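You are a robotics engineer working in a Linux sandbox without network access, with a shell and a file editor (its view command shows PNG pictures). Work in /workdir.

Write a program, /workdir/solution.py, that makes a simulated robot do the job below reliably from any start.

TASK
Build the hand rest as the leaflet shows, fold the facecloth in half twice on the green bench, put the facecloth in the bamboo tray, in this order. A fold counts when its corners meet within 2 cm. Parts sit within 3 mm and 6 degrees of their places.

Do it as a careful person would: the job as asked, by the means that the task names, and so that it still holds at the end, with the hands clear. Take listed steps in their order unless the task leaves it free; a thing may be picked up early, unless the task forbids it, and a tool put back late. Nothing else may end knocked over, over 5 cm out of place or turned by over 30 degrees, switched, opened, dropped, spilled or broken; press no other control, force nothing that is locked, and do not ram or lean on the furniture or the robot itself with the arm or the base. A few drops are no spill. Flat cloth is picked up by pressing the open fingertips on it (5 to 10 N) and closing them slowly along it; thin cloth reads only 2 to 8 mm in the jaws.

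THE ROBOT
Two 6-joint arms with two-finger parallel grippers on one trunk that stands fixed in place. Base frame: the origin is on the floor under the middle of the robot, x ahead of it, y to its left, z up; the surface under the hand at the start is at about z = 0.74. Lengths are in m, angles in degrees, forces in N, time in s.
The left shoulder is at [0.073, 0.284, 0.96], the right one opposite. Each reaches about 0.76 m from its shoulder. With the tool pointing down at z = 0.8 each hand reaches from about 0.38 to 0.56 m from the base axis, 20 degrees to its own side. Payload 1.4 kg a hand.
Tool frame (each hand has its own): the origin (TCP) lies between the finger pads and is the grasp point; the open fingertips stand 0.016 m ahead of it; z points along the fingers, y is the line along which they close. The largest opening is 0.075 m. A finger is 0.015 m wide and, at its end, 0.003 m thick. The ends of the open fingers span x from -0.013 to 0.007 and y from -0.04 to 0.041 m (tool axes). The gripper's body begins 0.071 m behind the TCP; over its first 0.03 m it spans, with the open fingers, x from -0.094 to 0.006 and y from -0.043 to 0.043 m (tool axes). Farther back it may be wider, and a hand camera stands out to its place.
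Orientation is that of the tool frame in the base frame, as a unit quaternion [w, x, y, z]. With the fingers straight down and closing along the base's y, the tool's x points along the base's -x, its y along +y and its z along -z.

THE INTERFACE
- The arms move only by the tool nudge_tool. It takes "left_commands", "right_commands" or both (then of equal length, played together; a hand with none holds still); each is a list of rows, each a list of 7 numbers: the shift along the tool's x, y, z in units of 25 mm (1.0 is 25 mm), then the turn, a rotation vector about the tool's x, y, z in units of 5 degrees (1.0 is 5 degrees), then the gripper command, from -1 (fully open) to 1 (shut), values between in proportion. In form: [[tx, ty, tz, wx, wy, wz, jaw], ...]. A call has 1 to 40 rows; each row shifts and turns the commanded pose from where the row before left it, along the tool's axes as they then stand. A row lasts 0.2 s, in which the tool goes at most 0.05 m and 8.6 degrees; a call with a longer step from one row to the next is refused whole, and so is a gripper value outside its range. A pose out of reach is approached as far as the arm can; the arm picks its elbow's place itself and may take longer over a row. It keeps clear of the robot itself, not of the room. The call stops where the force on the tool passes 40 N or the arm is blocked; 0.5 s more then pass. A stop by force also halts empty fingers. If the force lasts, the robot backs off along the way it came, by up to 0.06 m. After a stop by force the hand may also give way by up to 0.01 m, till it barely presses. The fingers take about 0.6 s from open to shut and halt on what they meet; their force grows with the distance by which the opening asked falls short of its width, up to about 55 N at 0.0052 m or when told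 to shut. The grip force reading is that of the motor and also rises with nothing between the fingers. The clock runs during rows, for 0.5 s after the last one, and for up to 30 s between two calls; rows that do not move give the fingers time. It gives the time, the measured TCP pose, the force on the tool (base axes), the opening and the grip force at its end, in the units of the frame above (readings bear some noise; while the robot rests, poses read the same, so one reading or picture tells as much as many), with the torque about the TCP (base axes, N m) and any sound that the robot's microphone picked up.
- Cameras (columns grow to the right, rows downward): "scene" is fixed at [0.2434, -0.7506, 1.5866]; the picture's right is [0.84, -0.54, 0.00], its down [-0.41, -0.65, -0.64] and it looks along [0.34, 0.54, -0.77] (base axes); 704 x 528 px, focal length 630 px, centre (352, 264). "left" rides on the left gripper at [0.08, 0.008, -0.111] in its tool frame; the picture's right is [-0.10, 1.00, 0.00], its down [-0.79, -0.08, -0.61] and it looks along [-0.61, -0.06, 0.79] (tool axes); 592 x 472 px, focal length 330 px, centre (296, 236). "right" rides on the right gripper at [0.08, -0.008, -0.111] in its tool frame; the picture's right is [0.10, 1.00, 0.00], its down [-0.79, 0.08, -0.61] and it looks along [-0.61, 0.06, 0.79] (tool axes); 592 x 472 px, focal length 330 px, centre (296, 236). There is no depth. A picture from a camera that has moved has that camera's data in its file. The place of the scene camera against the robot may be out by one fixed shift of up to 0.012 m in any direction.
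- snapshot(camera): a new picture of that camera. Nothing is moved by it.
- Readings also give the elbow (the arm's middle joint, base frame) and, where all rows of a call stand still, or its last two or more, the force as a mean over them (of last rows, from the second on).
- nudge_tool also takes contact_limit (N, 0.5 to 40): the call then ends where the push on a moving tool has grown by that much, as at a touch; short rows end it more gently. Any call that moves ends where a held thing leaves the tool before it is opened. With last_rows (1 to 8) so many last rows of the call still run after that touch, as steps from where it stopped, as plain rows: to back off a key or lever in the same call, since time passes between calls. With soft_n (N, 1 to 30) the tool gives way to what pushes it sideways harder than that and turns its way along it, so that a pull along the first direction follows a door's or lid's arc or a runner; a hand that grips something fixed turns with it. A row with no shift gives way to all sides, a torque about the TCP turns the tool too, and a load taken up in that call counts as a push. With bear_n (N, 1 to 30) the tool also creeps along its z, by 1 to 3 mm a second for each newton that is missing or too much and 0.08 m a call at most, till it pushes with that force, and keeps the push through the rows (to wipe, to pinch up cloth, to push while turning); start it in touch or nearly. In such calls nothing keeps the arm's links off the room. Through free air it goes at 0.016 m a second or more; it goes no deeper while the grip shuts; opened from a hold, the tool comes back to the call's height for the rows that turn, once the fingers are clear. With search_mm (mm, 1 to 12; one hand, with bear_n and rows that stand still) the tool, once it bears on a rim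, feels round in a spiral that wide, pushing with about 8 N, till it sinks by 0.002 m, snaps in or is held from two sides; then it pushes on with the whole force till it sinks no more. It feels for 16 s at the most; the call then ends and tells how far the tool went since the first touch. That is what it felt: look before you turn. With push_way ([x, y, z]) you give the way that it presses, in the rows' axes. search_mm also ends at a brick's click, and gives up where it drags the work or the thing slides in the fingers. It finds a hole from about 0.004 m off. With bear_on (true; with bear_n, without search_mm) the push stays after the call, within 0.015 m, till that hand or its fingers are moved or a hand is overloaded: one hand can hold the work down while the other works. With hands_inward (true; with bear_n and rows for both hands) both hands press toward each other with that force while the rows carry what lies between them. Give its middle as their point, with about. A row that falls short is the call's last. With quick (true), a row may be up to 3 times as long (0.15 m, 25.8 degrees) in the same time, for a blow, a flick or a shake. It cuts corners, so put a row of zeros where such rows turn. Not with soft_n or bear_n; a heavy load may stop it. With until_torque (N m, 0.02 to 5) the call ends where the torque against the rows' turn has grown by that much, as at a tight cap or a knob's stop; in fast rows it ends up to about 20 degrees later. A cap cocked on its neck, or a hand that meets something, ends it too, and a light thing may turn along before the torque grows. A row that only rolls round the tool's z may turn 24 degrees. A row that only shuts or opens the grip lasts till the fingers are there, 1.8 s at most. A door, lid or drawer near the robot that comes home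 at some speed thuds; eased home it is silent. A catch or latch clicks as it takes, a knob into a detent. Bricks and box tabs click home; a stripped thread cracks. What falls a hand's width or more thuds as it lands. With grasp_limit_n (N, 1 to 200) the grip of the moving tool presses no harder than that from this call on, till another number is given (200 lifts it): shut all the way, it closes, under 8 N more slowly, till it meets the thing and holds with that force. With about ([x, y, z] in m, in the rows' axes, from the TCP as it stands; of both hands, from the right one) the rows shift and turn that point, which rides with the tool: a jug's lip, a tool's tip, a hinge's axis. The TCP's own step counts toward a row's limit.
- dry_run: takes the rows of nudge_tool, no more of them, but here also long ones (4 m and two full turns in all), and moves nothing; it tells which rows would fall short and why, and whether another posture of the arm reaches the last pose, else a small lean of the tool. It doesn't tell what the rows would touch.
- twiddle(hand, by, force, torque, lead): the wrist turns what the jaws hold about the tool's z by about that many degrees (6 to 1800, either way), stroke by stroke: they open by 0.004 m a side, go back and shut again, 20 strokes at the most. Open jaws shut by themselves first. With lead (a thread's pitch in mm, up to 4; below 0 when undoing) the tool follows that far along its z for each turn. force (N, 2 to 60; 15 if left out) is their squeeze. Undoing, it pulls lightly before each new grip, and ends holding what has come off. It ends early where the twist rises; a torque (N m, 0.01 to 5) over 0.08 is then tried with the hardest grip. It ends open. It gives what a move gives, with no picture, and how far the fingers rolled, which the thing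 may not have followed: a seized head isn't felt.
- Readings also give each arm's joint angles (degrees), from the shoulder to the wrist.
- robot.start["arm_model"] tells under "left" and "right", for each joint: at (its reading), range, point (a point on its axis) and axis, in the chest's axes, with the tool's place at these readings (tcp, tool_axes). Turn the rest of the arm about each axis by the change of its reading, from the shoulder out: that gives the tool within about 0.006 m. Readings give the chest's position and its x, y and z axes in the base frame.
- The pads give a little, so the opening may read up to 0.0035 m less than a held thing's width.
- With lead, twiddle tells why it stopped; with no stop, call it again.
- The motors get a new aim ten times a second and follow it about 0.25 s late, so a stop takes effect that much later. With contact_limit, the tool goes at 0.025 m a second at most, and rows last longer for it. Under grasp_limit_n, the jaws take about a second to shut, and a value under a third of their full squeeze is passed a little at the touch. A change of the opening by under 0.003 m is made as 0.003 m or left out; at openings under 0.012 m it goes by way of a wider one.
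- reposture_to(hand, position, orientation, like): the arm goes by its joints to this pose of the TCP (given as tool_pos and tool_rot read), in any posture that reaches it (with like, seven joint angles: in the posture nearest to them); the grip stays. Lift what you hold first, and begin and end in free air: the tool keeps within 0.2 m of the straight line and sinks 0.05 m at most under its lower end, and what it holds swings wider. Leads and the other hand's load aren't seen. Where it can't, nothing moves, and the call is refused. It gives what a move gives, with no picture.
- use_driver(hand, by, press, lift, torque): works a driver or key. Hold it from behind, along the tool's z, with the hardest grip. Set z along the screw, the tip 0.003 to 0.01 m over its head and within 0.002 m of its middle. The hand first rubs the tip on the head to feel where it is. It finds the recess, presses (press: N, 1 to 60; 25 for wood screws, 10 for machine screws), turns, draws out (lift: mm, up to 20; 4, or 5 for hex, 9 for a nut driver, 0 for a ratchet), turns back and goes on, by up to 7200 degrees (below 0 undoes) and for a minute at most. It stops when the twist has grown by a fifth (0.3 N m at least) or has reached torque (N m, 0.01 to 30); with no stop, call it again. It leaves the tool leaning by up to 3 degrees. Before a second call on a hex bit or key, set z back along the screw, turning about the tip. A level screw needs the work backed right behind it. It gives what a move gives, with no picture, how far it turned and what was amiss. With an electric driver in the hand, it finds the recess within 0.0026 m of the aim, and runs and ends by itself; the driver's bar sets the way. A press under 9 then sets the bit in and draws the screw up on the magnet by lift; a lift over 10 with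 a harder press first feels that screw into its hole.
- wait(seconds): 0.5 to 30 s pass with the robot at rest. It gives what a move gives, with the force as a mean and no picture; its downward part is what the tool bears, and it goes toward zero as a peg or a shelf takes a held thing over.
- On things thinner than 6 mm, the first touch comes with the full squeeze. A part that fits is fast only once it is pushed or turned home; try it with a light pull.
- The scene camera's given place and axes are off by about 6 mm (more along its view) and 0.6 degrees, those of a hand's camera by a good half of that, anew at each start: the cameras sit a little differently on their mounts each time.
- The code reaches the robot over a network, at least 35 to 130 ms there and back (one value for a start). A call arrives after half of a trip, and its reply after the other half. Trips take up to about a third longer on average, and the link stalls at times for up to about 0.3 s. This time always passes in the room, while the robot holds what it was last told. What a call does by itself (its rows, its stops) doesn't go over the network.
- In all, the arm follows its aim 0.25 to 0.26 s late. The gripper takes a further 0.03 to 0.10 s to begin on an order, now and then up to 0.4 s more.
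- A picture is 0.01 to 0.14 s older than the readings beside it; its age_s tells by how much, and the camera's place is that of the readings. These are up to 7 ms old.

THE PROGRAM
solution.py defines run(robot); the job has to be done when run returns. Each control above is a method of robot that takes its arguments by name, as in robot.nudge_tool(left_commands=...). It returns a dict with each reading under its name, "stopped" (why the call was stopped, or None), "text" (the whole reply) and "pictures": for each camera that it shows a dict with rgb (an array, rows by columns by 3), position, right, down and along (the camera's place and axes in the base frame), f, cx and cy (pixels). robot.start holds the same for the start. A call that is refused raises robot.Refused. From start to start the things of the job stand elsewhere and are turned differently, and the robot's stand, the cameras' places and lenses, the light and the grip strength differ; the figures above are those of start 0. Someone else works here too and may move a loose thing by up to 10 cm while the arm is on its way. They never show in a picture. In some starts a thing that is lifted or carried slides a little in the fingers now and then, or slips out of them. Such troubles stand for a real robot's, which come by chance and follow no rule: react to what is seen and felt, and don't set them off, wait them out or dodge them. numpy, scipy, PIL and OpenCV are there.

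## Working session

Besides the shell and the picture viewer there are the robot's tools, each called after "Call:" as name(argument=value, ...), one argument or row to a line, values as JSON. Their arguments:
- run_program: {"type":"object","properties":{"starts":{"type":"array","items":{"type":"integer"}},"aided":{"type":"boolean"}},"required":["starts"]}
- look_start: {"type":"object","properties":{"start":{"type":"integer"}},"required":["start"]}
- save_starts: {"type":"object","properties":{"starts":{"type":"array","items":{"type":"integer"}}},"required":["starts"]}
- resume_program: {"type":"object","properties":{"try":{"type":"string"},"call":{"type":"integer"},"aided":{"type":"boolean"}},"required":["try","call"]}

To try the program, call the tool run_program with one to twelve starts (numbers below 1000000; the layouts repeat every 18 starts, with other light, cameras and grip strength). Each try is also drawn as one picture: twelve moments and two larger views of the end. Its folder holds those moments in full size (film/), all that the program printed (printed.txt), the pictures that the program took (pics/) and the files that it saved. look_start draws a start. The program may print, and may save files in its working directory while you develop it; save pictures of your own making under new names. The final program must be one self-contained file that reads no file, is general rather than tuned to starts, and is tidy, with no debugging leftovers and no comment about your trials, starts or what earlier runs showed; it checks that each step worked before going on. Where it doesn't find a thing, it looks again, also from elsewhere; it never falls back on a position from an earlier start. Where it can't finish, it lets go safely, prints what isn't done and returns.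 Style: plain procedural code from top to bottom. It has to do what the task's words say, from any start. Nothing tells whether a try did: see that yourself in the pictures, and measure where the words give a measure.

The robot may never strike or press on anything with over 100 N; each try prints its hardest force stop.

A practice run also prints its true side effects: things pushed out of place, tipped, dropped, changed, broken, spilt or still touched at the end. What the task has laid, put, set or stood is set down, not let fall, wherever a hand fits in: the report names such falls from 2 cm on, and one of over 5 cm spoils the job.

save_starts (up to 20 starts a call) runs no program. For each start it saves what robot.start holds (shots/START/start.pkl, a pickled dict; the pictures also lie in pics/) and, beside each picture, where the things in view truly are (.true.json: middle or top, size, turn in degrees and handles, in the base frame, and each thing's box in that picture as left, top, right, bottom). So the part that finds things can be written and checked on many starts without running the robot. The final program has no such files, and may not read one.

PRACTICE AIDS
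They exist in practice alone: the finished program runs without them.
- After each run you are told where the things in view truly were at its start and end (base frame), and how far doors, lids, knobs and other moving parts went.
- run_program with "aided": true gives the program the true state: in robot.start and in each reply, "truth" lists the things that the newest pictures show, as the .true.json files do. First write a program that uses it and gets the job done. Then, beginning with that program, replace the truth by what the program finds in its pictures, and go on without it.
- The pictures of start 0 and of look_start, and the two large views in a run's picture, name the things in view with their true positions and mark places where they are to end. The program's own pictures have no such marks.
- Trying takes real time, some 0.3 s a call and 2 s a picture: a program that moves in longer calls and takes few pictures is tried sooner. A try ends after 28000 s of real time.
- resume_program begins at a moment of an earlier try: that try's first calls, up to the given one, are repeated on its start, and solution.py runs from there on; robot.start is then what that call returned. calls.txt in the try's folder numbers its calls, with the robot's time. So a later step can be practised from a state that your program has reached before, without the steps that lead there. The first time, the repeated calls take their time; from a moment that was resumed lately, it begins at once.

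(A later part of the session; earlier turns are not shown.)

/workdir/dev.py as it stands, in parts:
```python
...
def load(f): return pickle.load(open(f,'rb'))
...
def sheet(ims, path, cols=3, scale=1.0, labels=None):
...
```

Call:
run_program(
  starts=[0,11,12,13,15,17],
  aided=true,
)

```text
start 0: the program crashed; ended at 59 s after 16 calls; force stops 0; side effects: none; picture: runs/012_start0/film.png
truly, at the start (base frame, m): walnut bridge middle [0.447, -0.419, 0.756], turned 155.0 degrees; brass leg middle [0.553, -0.314, 0.782], turned -26.0 degrees; brass leg middle [0.473, -0.275, 0.782], turned -26.0 degrees; wrist cushion middle [0.532, -0.375, 0.759], turned 152.0 degrees; wrist cushion middle [0.429, -0.325, 0.759], turned 156.0 degrees; facecloth middle [0.479, 0.193, 0.755], its own corners [[0.428, 0.248, 0.743], [0.363, 0.136, 0.752], [0.596, 0.139, 0.743], [0.561, 0.338, 0.746]], 48% lying open; green bench top [0.578, -0.053, 0.74], turned -90.0 degrees; bamboo tray top [0.471, -0.369, 0.747], turned 154.0 degrees; bamboo tray middle [0.458, -0.396, 0.751], turned 154.0 degrees
truly, at the end (base frame, m): walnut bridge middle [0.447, -0.419, 0.756], turned 155.0 degrees; brass leg middle [0.553, -0.314, 0.782], turned -26.0 degrees; brass leg middle [0.473, -0.275, 0.782], turned -26.0 degrees; wrist cushion middle [0.532, -0.375, 0.759], turned 152.0 degrees; wrist cushion middle [0.429, -0.325, 0.759], turned 156.0 degrees; facecloth middle [0.479, 0.193, 0.755], its own corners [[0.428, 0.248, 0.743], [0.363, 0.136, 0.752], [0.596, 0.139, 0.743], [0.561, 0.338, 0.746]], 48% lying open; green bench top [0.578, -0.053, 0.74], turned -90.0 degrees; bamboo tray top [0.471, -0.369, 0.747], turned 154.0 degrees; bamboo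 tray middle [0.458, -0.396, 0.751], turned 154.0 degrees
Traceback (most recent call last):
  File "solution.py", line 1455, in run
    first = prepare(robot)
  File "solution.py", line 1451, in prepare
    locate_tray(other(first), [tray()[:3, 3]])
    ~~~~~~~~~~~^^^^^^^^^^^^^^^^^^^^^^^^^^^^^^^
  File "solution.py", line 964, in locate_tray
    raise Unfinished("the tray was not found")
<run_path>.Unfinished: the tray was not found

start 11: the program ran to its end; ended at 71 s after 18 calls; force stops 0; side effects: none; picture: runs/012_start11/film.png
truly, at the start (base frame, m): walnut bridge middle [0.304, -0.243, 0.756], turned 69.0 degrees; brass leg middle [0.417, -0.342, 0.782], turned -112.0 degrees; brass leg middle [0.45, -0.258, 0.782], turned -112.0 degrees; wrist cushion middle [0.355, -0.325, 0.759], turned 66.0 degrees; wrist cushion middle [0.397, -0.219, 0.759], turned 70.0 degrees; facecloth middle [0.372, 0.307, 0.755], its own corners [[0.302, 0.332, 0.743], [0.298, 0.205, 0.752], [0.494, 0.32, 0.743], [0.371, 0.47, 0.746]], 48% lying open; green bench top [0.477, 0.147, 0.74], turned -90.0 degrees; bamboo tray top [0.356, -0.264, 0.747], turned 68.0 degrees; bamboo tray middle [0.327, -0.253, 0.751], turned 68.0 degrees; hand rest leaflet middle [0.689, 0.003, 0.873], turned -95.0 degrees
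truly, at the end (base frame, m): walnut bridge middle [0.304, -0.243, 0.756], turned 69.0 degrees; brass leg middle [0.417, -0.342, 0.782], turned -112.0 degrees; brass leg middle [0.45, -0.258, 0.782], turned -112.0 degrees; wrist cushion middle [0.355, -0.325, 0.759], turned 66.0 degrees; wrist cushion middle [0.397, -0.219, 0.759], turned 70.0 degrees; facecloth middle [0.372, 0.307, 0.755], its own corners [[0.302, 0.332, 0.743], [0.298, 0.205, 0.752], [0.494, 0.32, 0.743], [0.371, 0.47, 0.746]], 48% lying open; green bench top [0.477, 0.147, 0.74], turned -90.0 degrees; bamboo tray top [0.356, -0.264, 0.747], turned 68.0 degrees

start 12: the program ran to its end; ended at 66 s after 18 calls; force stops 0; side effects: none; picture: runs/012_start12/film.png
truly, at the start (base frame, m): walnut bridge middle [0.535, -0.262, 0.756], turned 1.0 degrees; brass leg middle [0.486, -0.403, 0.782], turned -180.0 degrees; brass leg middle [0.576, -0.403, 0.782], turned -180.0 degrees; wrist cushion middle [0.478, -0.339, 0.759], turned -2.0 degrees; wrist cushion middle [0.592, -0.339, 0.759], turned 2.0 degrees; facecloth middle [0.592, 0.169, 0.756], its own corners [[0.55, 0.234, 0.743], [0.471, 0.131, 0.751], [0.702, 0.104, 0.743], [0.695, 0.296, 0.746]], 48% lying open; green bench top [0.627, -0.003, 0.74], turned -90.0 degrees; bamboo tray top [0.535, -0.318, 0.747], turned 0.0 degrees
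truly, at the end (base frame, m): walnut bridge middle [0.535, -0.262, 0.756], turned 1.0 degrees; brass leg middle [0.486, -0.403, 0.782], turned -180.0 degrees; brass leg middle [0.576, -0.403, 0.782], turned -180.0 degrees; wrist cushion middle [0.478, -0.339, 0.759], turned -2.0 degrees; wrist cushion middle [0.592, -0.339, 0.759], turned 2.0 degrees; facecloth middle [0.592, 0.169, 0.756], its own corners [[0.55, 0.234, 0.743], [0.471, 0.131, 0.751], [0.702, 0.104, 0.743], [0.695, 0.296, 0.746]], 48% lying open; green bench top [0.627, -0.003, 0.74], turned -90.0 degrees; bamboo tray top [0.535, -0.318, 0.747], turned 0.0 degrees; bamboo tray middle [0.535, -0.287, 0.751], turned 0.0 degrees

start 13: the program ran to its end; ended at 68 s after 22 calls; force stops 0; side effects: none; picture: runs/012_start13/film.png
truly, at the start (base frame, m): walnut bridge middle [0.37, -0.413, 0.756], turned -75.0 degrees; brass leg middle [0.221, -0.399, 0.782], turned 104.0 degrees; brass leg middle [0.242, -0.486, 0.782], turned 104.0 degrees; wrist cushion middle [0.281, -0.377, 0.759], turned -78.0 degrees; wrist cushion middle [0.308, -0.487, 0.759], turned -74.0 degrees; facecloth middle [0.428, 0.211, 0.756], its own corners [[0.361, 0.252, 0.743], [0.33, 0.128, 0.755], [0.55, 0.196, 0.743], [0.456, 0.372, 0.746]], 48% lying open; green bench top [0.528, -0.003, 0.74], turned -90.0 degrees; bamboo tray top [0.315, -0.427, 0.747], turned -76.0 degrees; bamboo tray middle [0.345, -0.42, 0.751], turned -76.0 degrees; hand rest leaflet middle [0.699, -0.156, 0.873], turned -106.0 degrees
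truly, at the end (base frame, m): walnut bridge middle [0.37, -0.413, 0.756], turned -75.0 degrees; brass leg middle [0.221, -0.399, 0.782], turned 104.0 degrees; brass leg middle [0.242, -0.486, 0.782], turned 104.0 degrees; wrist cushion middle [0.281, -0.377, 0.759], turned -78.0 degrees; wrist cushion middle [0.308, -0.487, 0.759], turned -74.0 degrees; facecloth middle [0.428, 0.211, 0.756], its own corners [[0.361, 0.252, 0.743], [0.33, 0.128, 0.755], [0.55, 0.196, 0.743], [0.456, 0.372, 0.746]], 48% lying open; green bench top [0.528, -0.003, 0.74], turned -90.0 degrees; bamboo tray top [0.315, -0.427, 0.747], turned -76.0 degrees

start 15: the program ran to its end; ended at 76 s after 22 calls; force stops 0; side effects: none; picture: runs/012_start15/film.png
truly, at the start (base frame, m): walnut bridge middle [0.342, -0.323, 0.756], turned -151.0 degrees; brass leg middle [0.321, -0.174, 0.782], turned 28.0 degrees; brass leg middle [0.241, -0.216, 0.782], turned 28.0 degrees; wrist cushion middle [0.357, -0.228, 0.759], turned -154.0 degrees; wrist cushion middle [0.256, -0.281, 0.759], turned -150.0 degrees; facecloth middle [0.472, 0.189, 0.756], its own corners [[0.416, 0.235, 0.743], [0.364, 0.121, 0.757], [0.588, 0.155, 0.743], [0.527, 0.345, 0.746]], 46% lying open; green bench top [0.477, -0.003, 0.74], turned -90.0 degrees; bamboo tray top [0.316, -0.273, 0.747], turned -152.0 degrees; bamboo tray middle [0.33, -0.3, 0.751], turned -152.0 degrees; hand rest leaflet middle [0.669, -0.084, 0.873], turned -91.0 degrees
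truly, at the end (base frame, m): walnut bridge middle [0.342, -0.323, 0.756], turned -151.0 degrees; brass leg middle [0.321, -0.174, 0.782], turned 28.0 degrees; brass leg middle [0.241, -0.216, 0.782], turned 28.0 degrees; wrist cushion middle [0.357, -0.228, 0.759], turned -154.0 degrees; wrist cushion middle [0.256, -0.281, 0.759], turned -150.0 degrees; facecloth middle [0.472, 0.189, 0.756], its own corners [[0.416, 0.235, 0.743], [0.364, 0.121, 0.757], [0.588, 0.155, 0.743], [0.527, 0.345, 0.746]], 46% lying open; green bench top [0.477, -0.003, 0.74], turned -90.0 degrees; bamboo tray top [0.316, -0.273, 0.747], turned -152.0 degrees

start 17: the program ran to its end; ended at 89 s after 25 calls; force stops 0; side effects: none; picture: runs/012_start17/film.png
truly, at the start (base frame, m): walnut bridge middle [0.53, 0.116, 0.756], turned -45.0 degrees; brass leg middle [0.394, 0.054, 0.782], turned 134.0 degrees; brass leg middle [0.457, -0.011, 0.782], turned 134.0 degrees; wrist cushion middle [0.435, 0.103, 0.759], turned -48.0 degrees; wrist cushion middle [0.515, 0.022, 0.759], turned -44.0 degrees; facecloth middle [0.235, 0.62, 0.755], its own corners [[0.165, 0.575, 0.743], [0.246, 0.496, 0.753], [0.314, 0.724, 0.743], [0.114, 0.746, 0.745]], 50% lying open; green bench top [0.375, 0.512, 0.74], turned -45.0 degrees; bamboo tray top [0.49, 0.077, 0.747], turned -46.0 degrees; hand rest leaflet middle [0.592, 0.516, 0.873], turned -63.0 degrees; bamboo tray middle [0.512, 0.098, 0.751], turned -46.0 degrees
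truly, at the end (base frame, m): walnut bridge middle [0.53, 0.116, 0.756], turned -45.0 degrees; brass leg middle [0.394, 0.054, 0.782], turned 134.0 degrees; brass leg middle [0.457, -0.011, 0.782], turned 134.0 degrees; wrist cushion middle [0.435, 0.103, 0.759], turned -48.0 degrees; wrist cushion middle [0.515, 0.022, 0.759], turned -44.0 degrees; facecloth middle [0.235, 0.62, 0.755], its own corners [[0.165, 0.575, 0.743], [0.246, 0.496, 0.753], [0.314, 0.724, 0.743], [0.114, 0.746, 0.745]], 50% lying open; green bench top [0.375, 0.512, 0.74], turned -45.0 degrees; bamboo tray top [0.49, 0.077, 0.747], turned -46.0 degrees; hand rest leaflet middle [0.592, 0.516, 0.873], turned -63.0 degrees
```

```bash
cd /workdir && for s in 0 11 12 13 15 17; do echo "## $s"; cut -c1-250 runs/012_start$s/log.txt | grep -v loose; done; cat > exp/v1.py <<'E'
exec(open('/workdir/dev.py').read())
PAL=np.array([[0,0,0],[110,90,60],[60,170,90],[255,80,160]],np.uint8)
ims=[]
for d in sorted(glob.glob(f'/workdir/runs/{sys.argv[1]}_start*')):
    fs=sorted(glob.glob(d+'/snap_*survey*'))
    if not fs: 
        ims+=[load(f)['pic']['rgb'] for f in sorted(glob.glob(d+'/snap_*locate*'))[1:5]]; continue
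    ims+=[load(f)['pic']['rgb'] for f in (fs[0],fs[1],fs[-1])]
    r=load(sorted(glob.glob(d+'/snap_*'))[-1]); s=r['S']
    im=PAL[s['bench']].copy(); im[s['distance']==0]=(255,255,0); im[s['cloth']['mask']>0]=PAL[3]
    im=im[::-1,::-1]; ims.append(np.ascontiguousarray(im)[:,:592])
sheet(ims,'/workdir/pics/a.png',4,0.55)
E
python3 exp/v1.py 012
```

```text
## 0
[  13.2] locate right 0.9135653376579285 427 [ 0.4618 -0.41    0.7576]
[  26.6] locate left 0.5607442855834961 511 [ 0.5108 -0.3969  0.7338]
[  34.2] locate left 0.6473187804222107 110 [ 0.8598 -0.1193  0.7526]
[  39.0] locate left 0.955407440662384 187 [ 0.4688 -0.4113  0.7574]
[  44.7] locate left 0.5743314623832703 417 [ 0.4746 -0.3767  0.7482]
[  54.0] locate left 0.36092662811279297 201 [0.5432 0.1548 0.7579]
[  59.2] locate left 0.45538997650146484 197 [ 0.8121 -0.2115  0.7503]
## 11
[  15.3] locate right 0.9179242849349976 379 [ 0.331  -0.2418  0.7573]
[  28.9] locate left 0.903468906879425 451 [ 0.3306 -0.2344  0.7472]
[  34.5]   survey left (np.float64(0.0386), 51, array([0.3969, 0.3197]))
[  42.6]   survey left (np.float64(0.0399), 0, array([0.3947, 0.3185]))
[  42.6] [([0.302, 0.212], 95), ([0.532, 0.283], 101), ([0.382, 0.457], 98), ([0.294, 0.346], 142), ([0.273, 0.31], 111)] [[0.302, 0.332, 0.743], [0.298, 0.205, 0.752], [0.494, 0.32, 0.743], [0.371, 0.47, 0.746]]
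[  50.4]   survey left (np.float64(0.0415), 0, array([0.3912, 0.3203]))
[  50.4] [([0.301, 0.205], 85), ([0.53, 0.283], 99), ([0.38, 0.464], 97), ([0.27, 0.316], 120)] [[0.302, 0.332, 0.743], [0.298, 0.205, 0.752], [0.494, 0.32, 0.743], [0.371, 0.47, 0.746]]
[  63.5]   survey right (np.float64(0.0248), 120, array([0.4054, 0.2948]))
[  70.8]   survey right (np.float64(0.0429), 0, array([0.4192, 0.3252]))
[  70.8] [([0.32, 0.214], 90), ([0.358, 0.215], 134), ([0.562, 0.287], 102), ([0.407, 0.47], 98), ([0.315, 0.355], 137), ([0.29, 0.321], 102)] [[0.302, 0.332, 0.743], [0.298, 0.205, 0.752], [0.494, 0.32, 0.743], [0.371, 0.47, 0.746]]
## 12
[  15.0] locate right 0.9309938549995422 456 [ 0.525  -0.2886  0.7496]
[  27.1] locate left 0.8317045569419861 503 [ 0.5273 -0.2747  0.7396]
[  33.9]   survey left (np.float64(0.038), 65, array([0.6303, 0.1885]))
[  41.3]   survey left (np.float64(0.0395), 0, array([0.6219, 0.1837]))
[  41.3] [([0.55, 0.108], 143), ([0.719, 0.076], 91), ([0.696, 0.3], 95), ([0.52, 0.251], 111), ([0.495, 0.177], 143), ([0.483, 0.141], 66)] [[0.55, 0.234, 0.743], [0.471, 0.131, 0.751], [0.702, 0.104, 0.743], [0.695, 0.296, 0.746]]
[  48.8]   survey left (np.float64(0.0415), 0, array([0.6306, 0.1739]))
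[  48.8] [([0.491, 0.132], 80), ([0.559, 0.095], 136), ([0.726, 0.061], 95), ([0.705, 0.292], 101), ([0.526, 0.243], 108)] [[0.55, 0.234, 0.743], [0.471, 0.131, 0.751], [0.702, 0.104, 0.743], [0.695, 0.296, 0.746]]
[  62.5]   survey right (np.float64(0.0397), 28, array([0.6292, 0.1888]))
[  66.1]   survey right (np.float64(0.0429), 0, array([0.6369, 0.1821]))
[  66.1] [([0.53, 0.12], 137), ([0.737, 0.077], 116), ([0.716, 0.3], 87), ([0.633, 0.294], 127), ([0.567, 0.274], 118), ([0.531, 0.249], 110), ([0.49, 0.144], 72)] [[0.55, 0.234, 0.743], [0.471, 0.131, 0.751], [0.702, 0.104, 0.743], [0.695, 0.296, 0.
## 13
[  13.3] locate right 0.7779655456542969 314 [ 0.3031 -0.4554  0.7499]
[  18.0] locate right 0.7620093822479248 396 [ 0.356  -0.4517  0.7597]
[  22.7] locate right 0.8154346346855164 279 [ 0.3006 -0.4585  0.7474]
[  27.4] locate right 0.9573025107383728 360 [ 0.3561 -0.447   0.7675]
[  39.3] locate left 0.8362076878547668 476 [ 0.3393 -0.4156  0.76  ]
[  46.3]   survey left (np.float64(0.042), 0, array([0.4539, 0.2314]))
[  46.3] [([0.344, 0.137], 89), ([0.407, 0.128], 147), ([0.582, 0.168], 104), ([0.462, 0.375], 101), ([0.33, 0.249], 110)] [[0.361, 0.252, 0.743], [0.33, 0.128, 0.755], [0.55, 0.196, 0.743], [0.456, 0.372, 0.746]]
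[  47.8]   survey left (np.float64(0.0419), 0, array([0.4535, 0.2299]))
[  47.8] [([0.343, 0.136], 90), ([0.582, 0.167], 104), ([0.463, 0.374], 95), ([0.33, 0.25], 111)] [[0.361, 0.252, 0.743], [0.33, 0.128, 0.755], [0.55, 0.196, 0.743], [0.456, 0.372, 0.746]]
[  60.9]   survey right (np.float64(0.0345), 74, array([0.4305, 0.24  ]))
[  68.2]   survey right (np.float64(0.0402), 0, array([0.4389, 0.245 ]))
[  68.2] [([0.323, 0.149], 58), ([0.373, 0.146], 128), ([0.569, 0.188], 104), ([0.446, 0.387], 93), ([0.347, 0.29], 146), ([0.316, 0.264], 94)] [[0.361, 0.252, 0.743], [0.33, 0.128, 0.755], [0.55, 0.196, 0.743], [0.456, 0.372, 0.746]]
## 15
[  13.5] locate right 0.9537665843963623 379 [ 0.3292 -0.2999  0.7554]
[  26.4] locate left 0.8075500726699829 316 [ 0.2854 -0.2515  0.7602]
[  30.9] locate left 0.7642096877098083 429 [ 0.3212 -0.3125  0.7641]
[  35.7] locate left 0.7519326210021973 216 [ 0.2529 -0.1973  0.7662]
[  40.7] locate left 0.8050150275230408 390 [ 0.3258 -0.3114  0.7631]
[  46.8]   survey left (np.float64(0.0418), 48, array([0.5324, 0.2149]))
[  54.2]   survey left (np.float64(0.042), 0, array([0.5326, 0.2145]))
[  54.2] [([0.404, 0.128], 65), ([0.481, 0.114], 141), ([0.555, 0.11], 89), ([0.621, 0.113], 103), ([0.662, 0.128], 83), ([0.566, 0.355], 102), ([0.444, 0.268], 136), ([0.413, 0.247], 102)] [[0.416, 0.235, 0.743], [0.364, 0.121, 0.757], [0.588, 0.155
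[  61.6]   survey left (np.float64(0.0443), 0, array([0.5379, 0.2039]))
[  61.6] [([0.488, 0.106], 142), ([0.666, 0.125], 85), ([0.566, 0.349], 98), ([0.45, 0.265], 147), ([0.415, 0.238], 111), ([0.406, 0.121], 64)] [[0.416, 0.235, 0.743], [0.364, 0.121, 0.757], [0.588, 0.155, 0.743], [0.527, 0.345, 0.746]]
[  75.3]   survey right (np.float64(0.0409), 0, array([0.5156, 0.187 ]))
[  75.3] [([0.384, 0.112], 79), ([0.437, 0.098], 121), ([0.634, 0.125], 91), ([0.557, 0.327], 91), ([0.436, 0.251], 128), ([0.401, 0.223], 101)] [[0.416, 0.235, 0.743], [0.364, 0.121, 0.757], [0.588, 0.155, 0.743], [0.527, 0.345, 0.746]]
## 17
[  13.6] locate left 0.9050413370132446 461 [0.5217 0.0917 0.7605]
[  26.5] locate right 0.9543118476867676 404 [0.5009 0.0981 0.7491]
[  39.0]   survey left None
[  46.8]   survey left (np.float64(0.0104), 141, array([0.1517, 0.649 ]))
[  51.5]   survey left (np.float64(0.0443), 0, array([0.2069, 0.6591]))
[  51.5] [([0.137, 0.553], 118), ([0.236, 0.509], 88), ([0.327, 0.743], 100), ([0.091, 0.756], 96)] [[0.165, 0.575, 0.743], [0.246, 0.496, 0.753], [0.314, 0.724, 0.743], [0.114, 0.746, 0.745]]
[  53.4]   survey left (np.float64(0.0443), 0, array([0.2071, 0.6589]))
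[  53.4] [([0.138, 0.554], 125), ([0.237, 0.507], 63), ([0.331, 0.739], 101), ([0.094, 0.756], 100)] [[0.165, 0.575, 0.743], [0.246, 0.496, 0.753], [0.314, 0.724, 0.743], [0.114, 0.746, 0.745]]
[  65.8]   survey right None
[  73.5]   survey right None
[  81.2]   survey right None
[  89.0]   survey right NoneTraceback (most recent call last):
  File "/workdir/exp/v1.py", line 10, in <module>
    im=PAL[s['bench']].copy(); im[s['distance']==0]=(255,255,0); im[s['cloth']['mask']>0]=PAL[3]
                                                                    ~~~~~~~~~~^^^^^^^^
TypeError: 'NoneType' object is not subscriptable
```

View /workdir/pics/a.png

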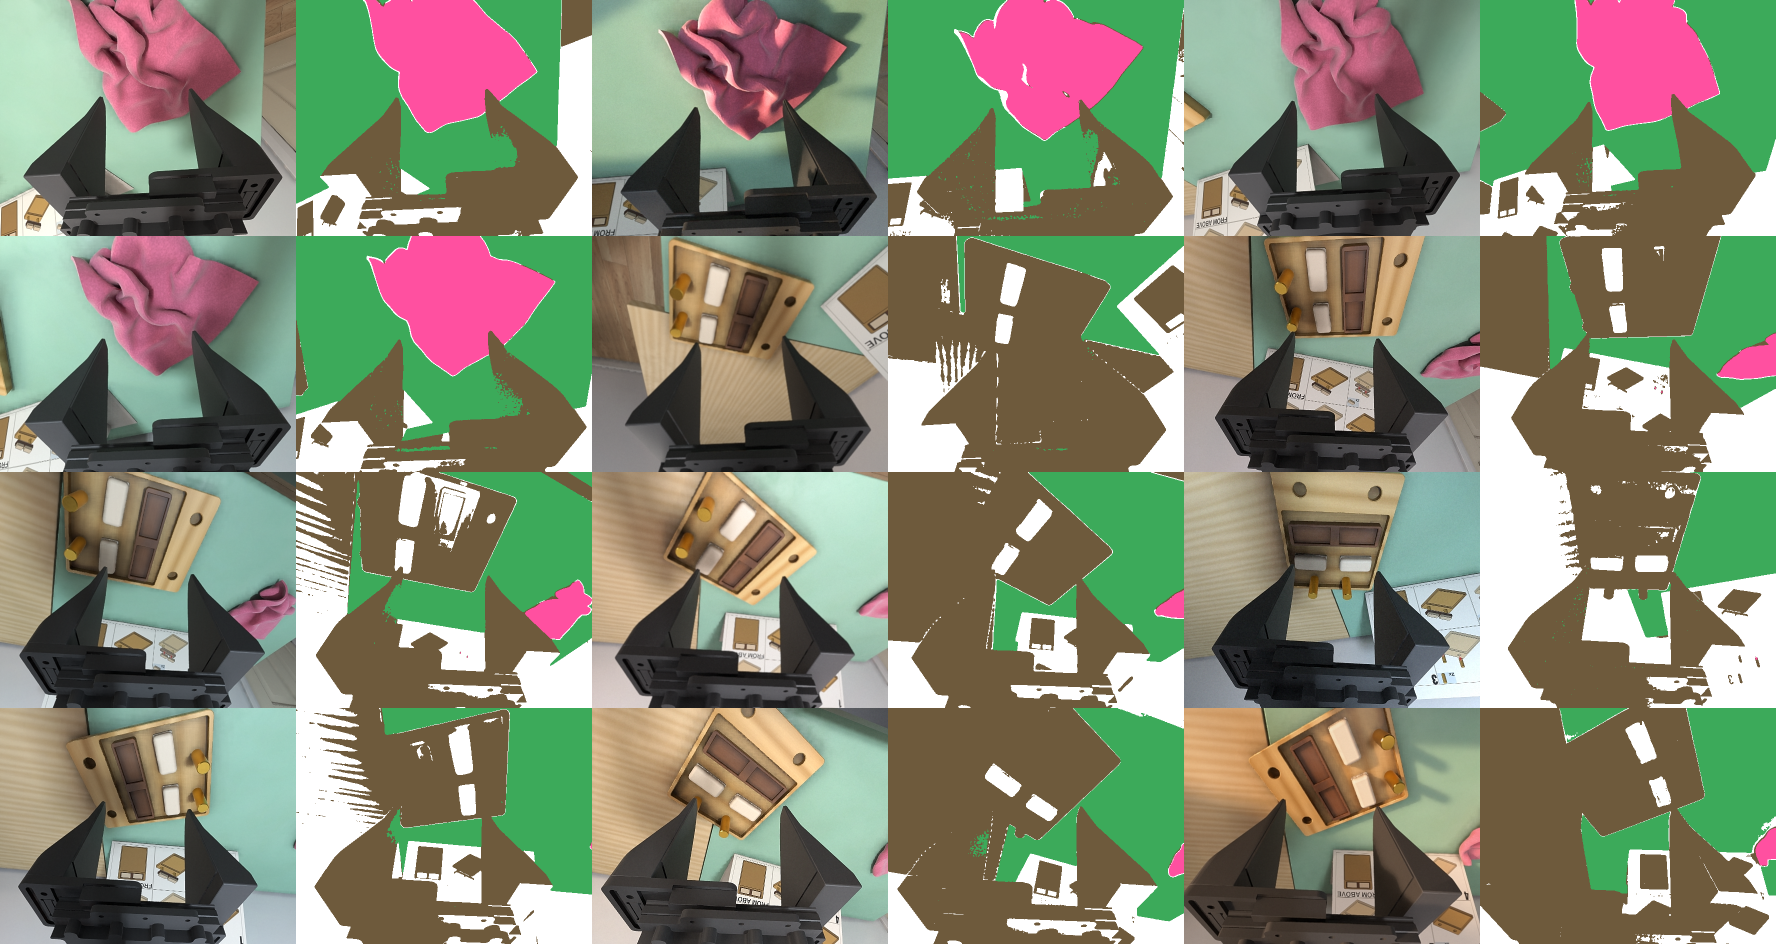

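```bash
cd /workdir && ls && ls src exp runs | head -120 && wc -l src/*.py && cat build.sh
```

```text
build.sh
dev.py
exp
pics
runs
shots
snaps.py
solution.py
src
start0
exp:
ba.py
calib.py
calib2.py
col.py
common.py
dims.py
dims2.py
e1.py
e2.py
e3.py
e4.py
e5.py
e6.py
e7.py
e8.py
finger.py
lens.py
t1.py
t10.py
t11.py
t12.py
t13.py
t14.py
t15.py
t16.py
t17.py
t18.py
t19.py
t2.py
t3.py
t4.py
t5.py
t6.py
t7.py
t8.py
t9.py
trayfits.pkl
v1.py

runs:
002_start0
003_start0
003_start13
003_start4
003_start7
004_start14
005_start10
005_start14
006_start1
006_start10
006_start13
006_start16
006_start5
006_start8
007_start0
007_start10
007_start7
008_start1
008_start12
008_start13
008_start14
008_start15
008_start16
008_start17
008_start2
008_start3
008_start5
008_start6
008_start8
009_start18
009_start19
009_start20
009_start22
009_start23
009_start24
009_start25
009_start27
009_start28
009_start29
009_start30
009_start33
010_start5
011_start17
011_start18
011_start19
011_start22
011_start23
011_start24
011_start25
011_start27
011_start28
011_start29
011_start30
011_start33
012_start0
012_start11
012_start12
012_start13
012_start15
012_start17

src:
a_base.py
b_edges.py
c_things.py
d_calib.py
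e_find.py
f_reach.py
g_build.py
h_cloth.py
z_dev.py
  248 src/a_base.py
  217 src/b_edges.py
   50 src/c_things.py
  117 src/d_calib.py
  167 src/e_find.py
  132 src/f_reach.py
  317 src/g_build.py
  122 src/h_cloth.py
   74 src/z_dev.py
 1444 total
#!/bin/bash
# usage: build.sh exp/file.py  -> solution.py = library + dev helpers + experiment
cd /workdir
cat src/[a-y]_*.py src/z_dev.py "$1" > solution.py && python3 -c "import ast;ast.parse(open('solution.py').read())"
```

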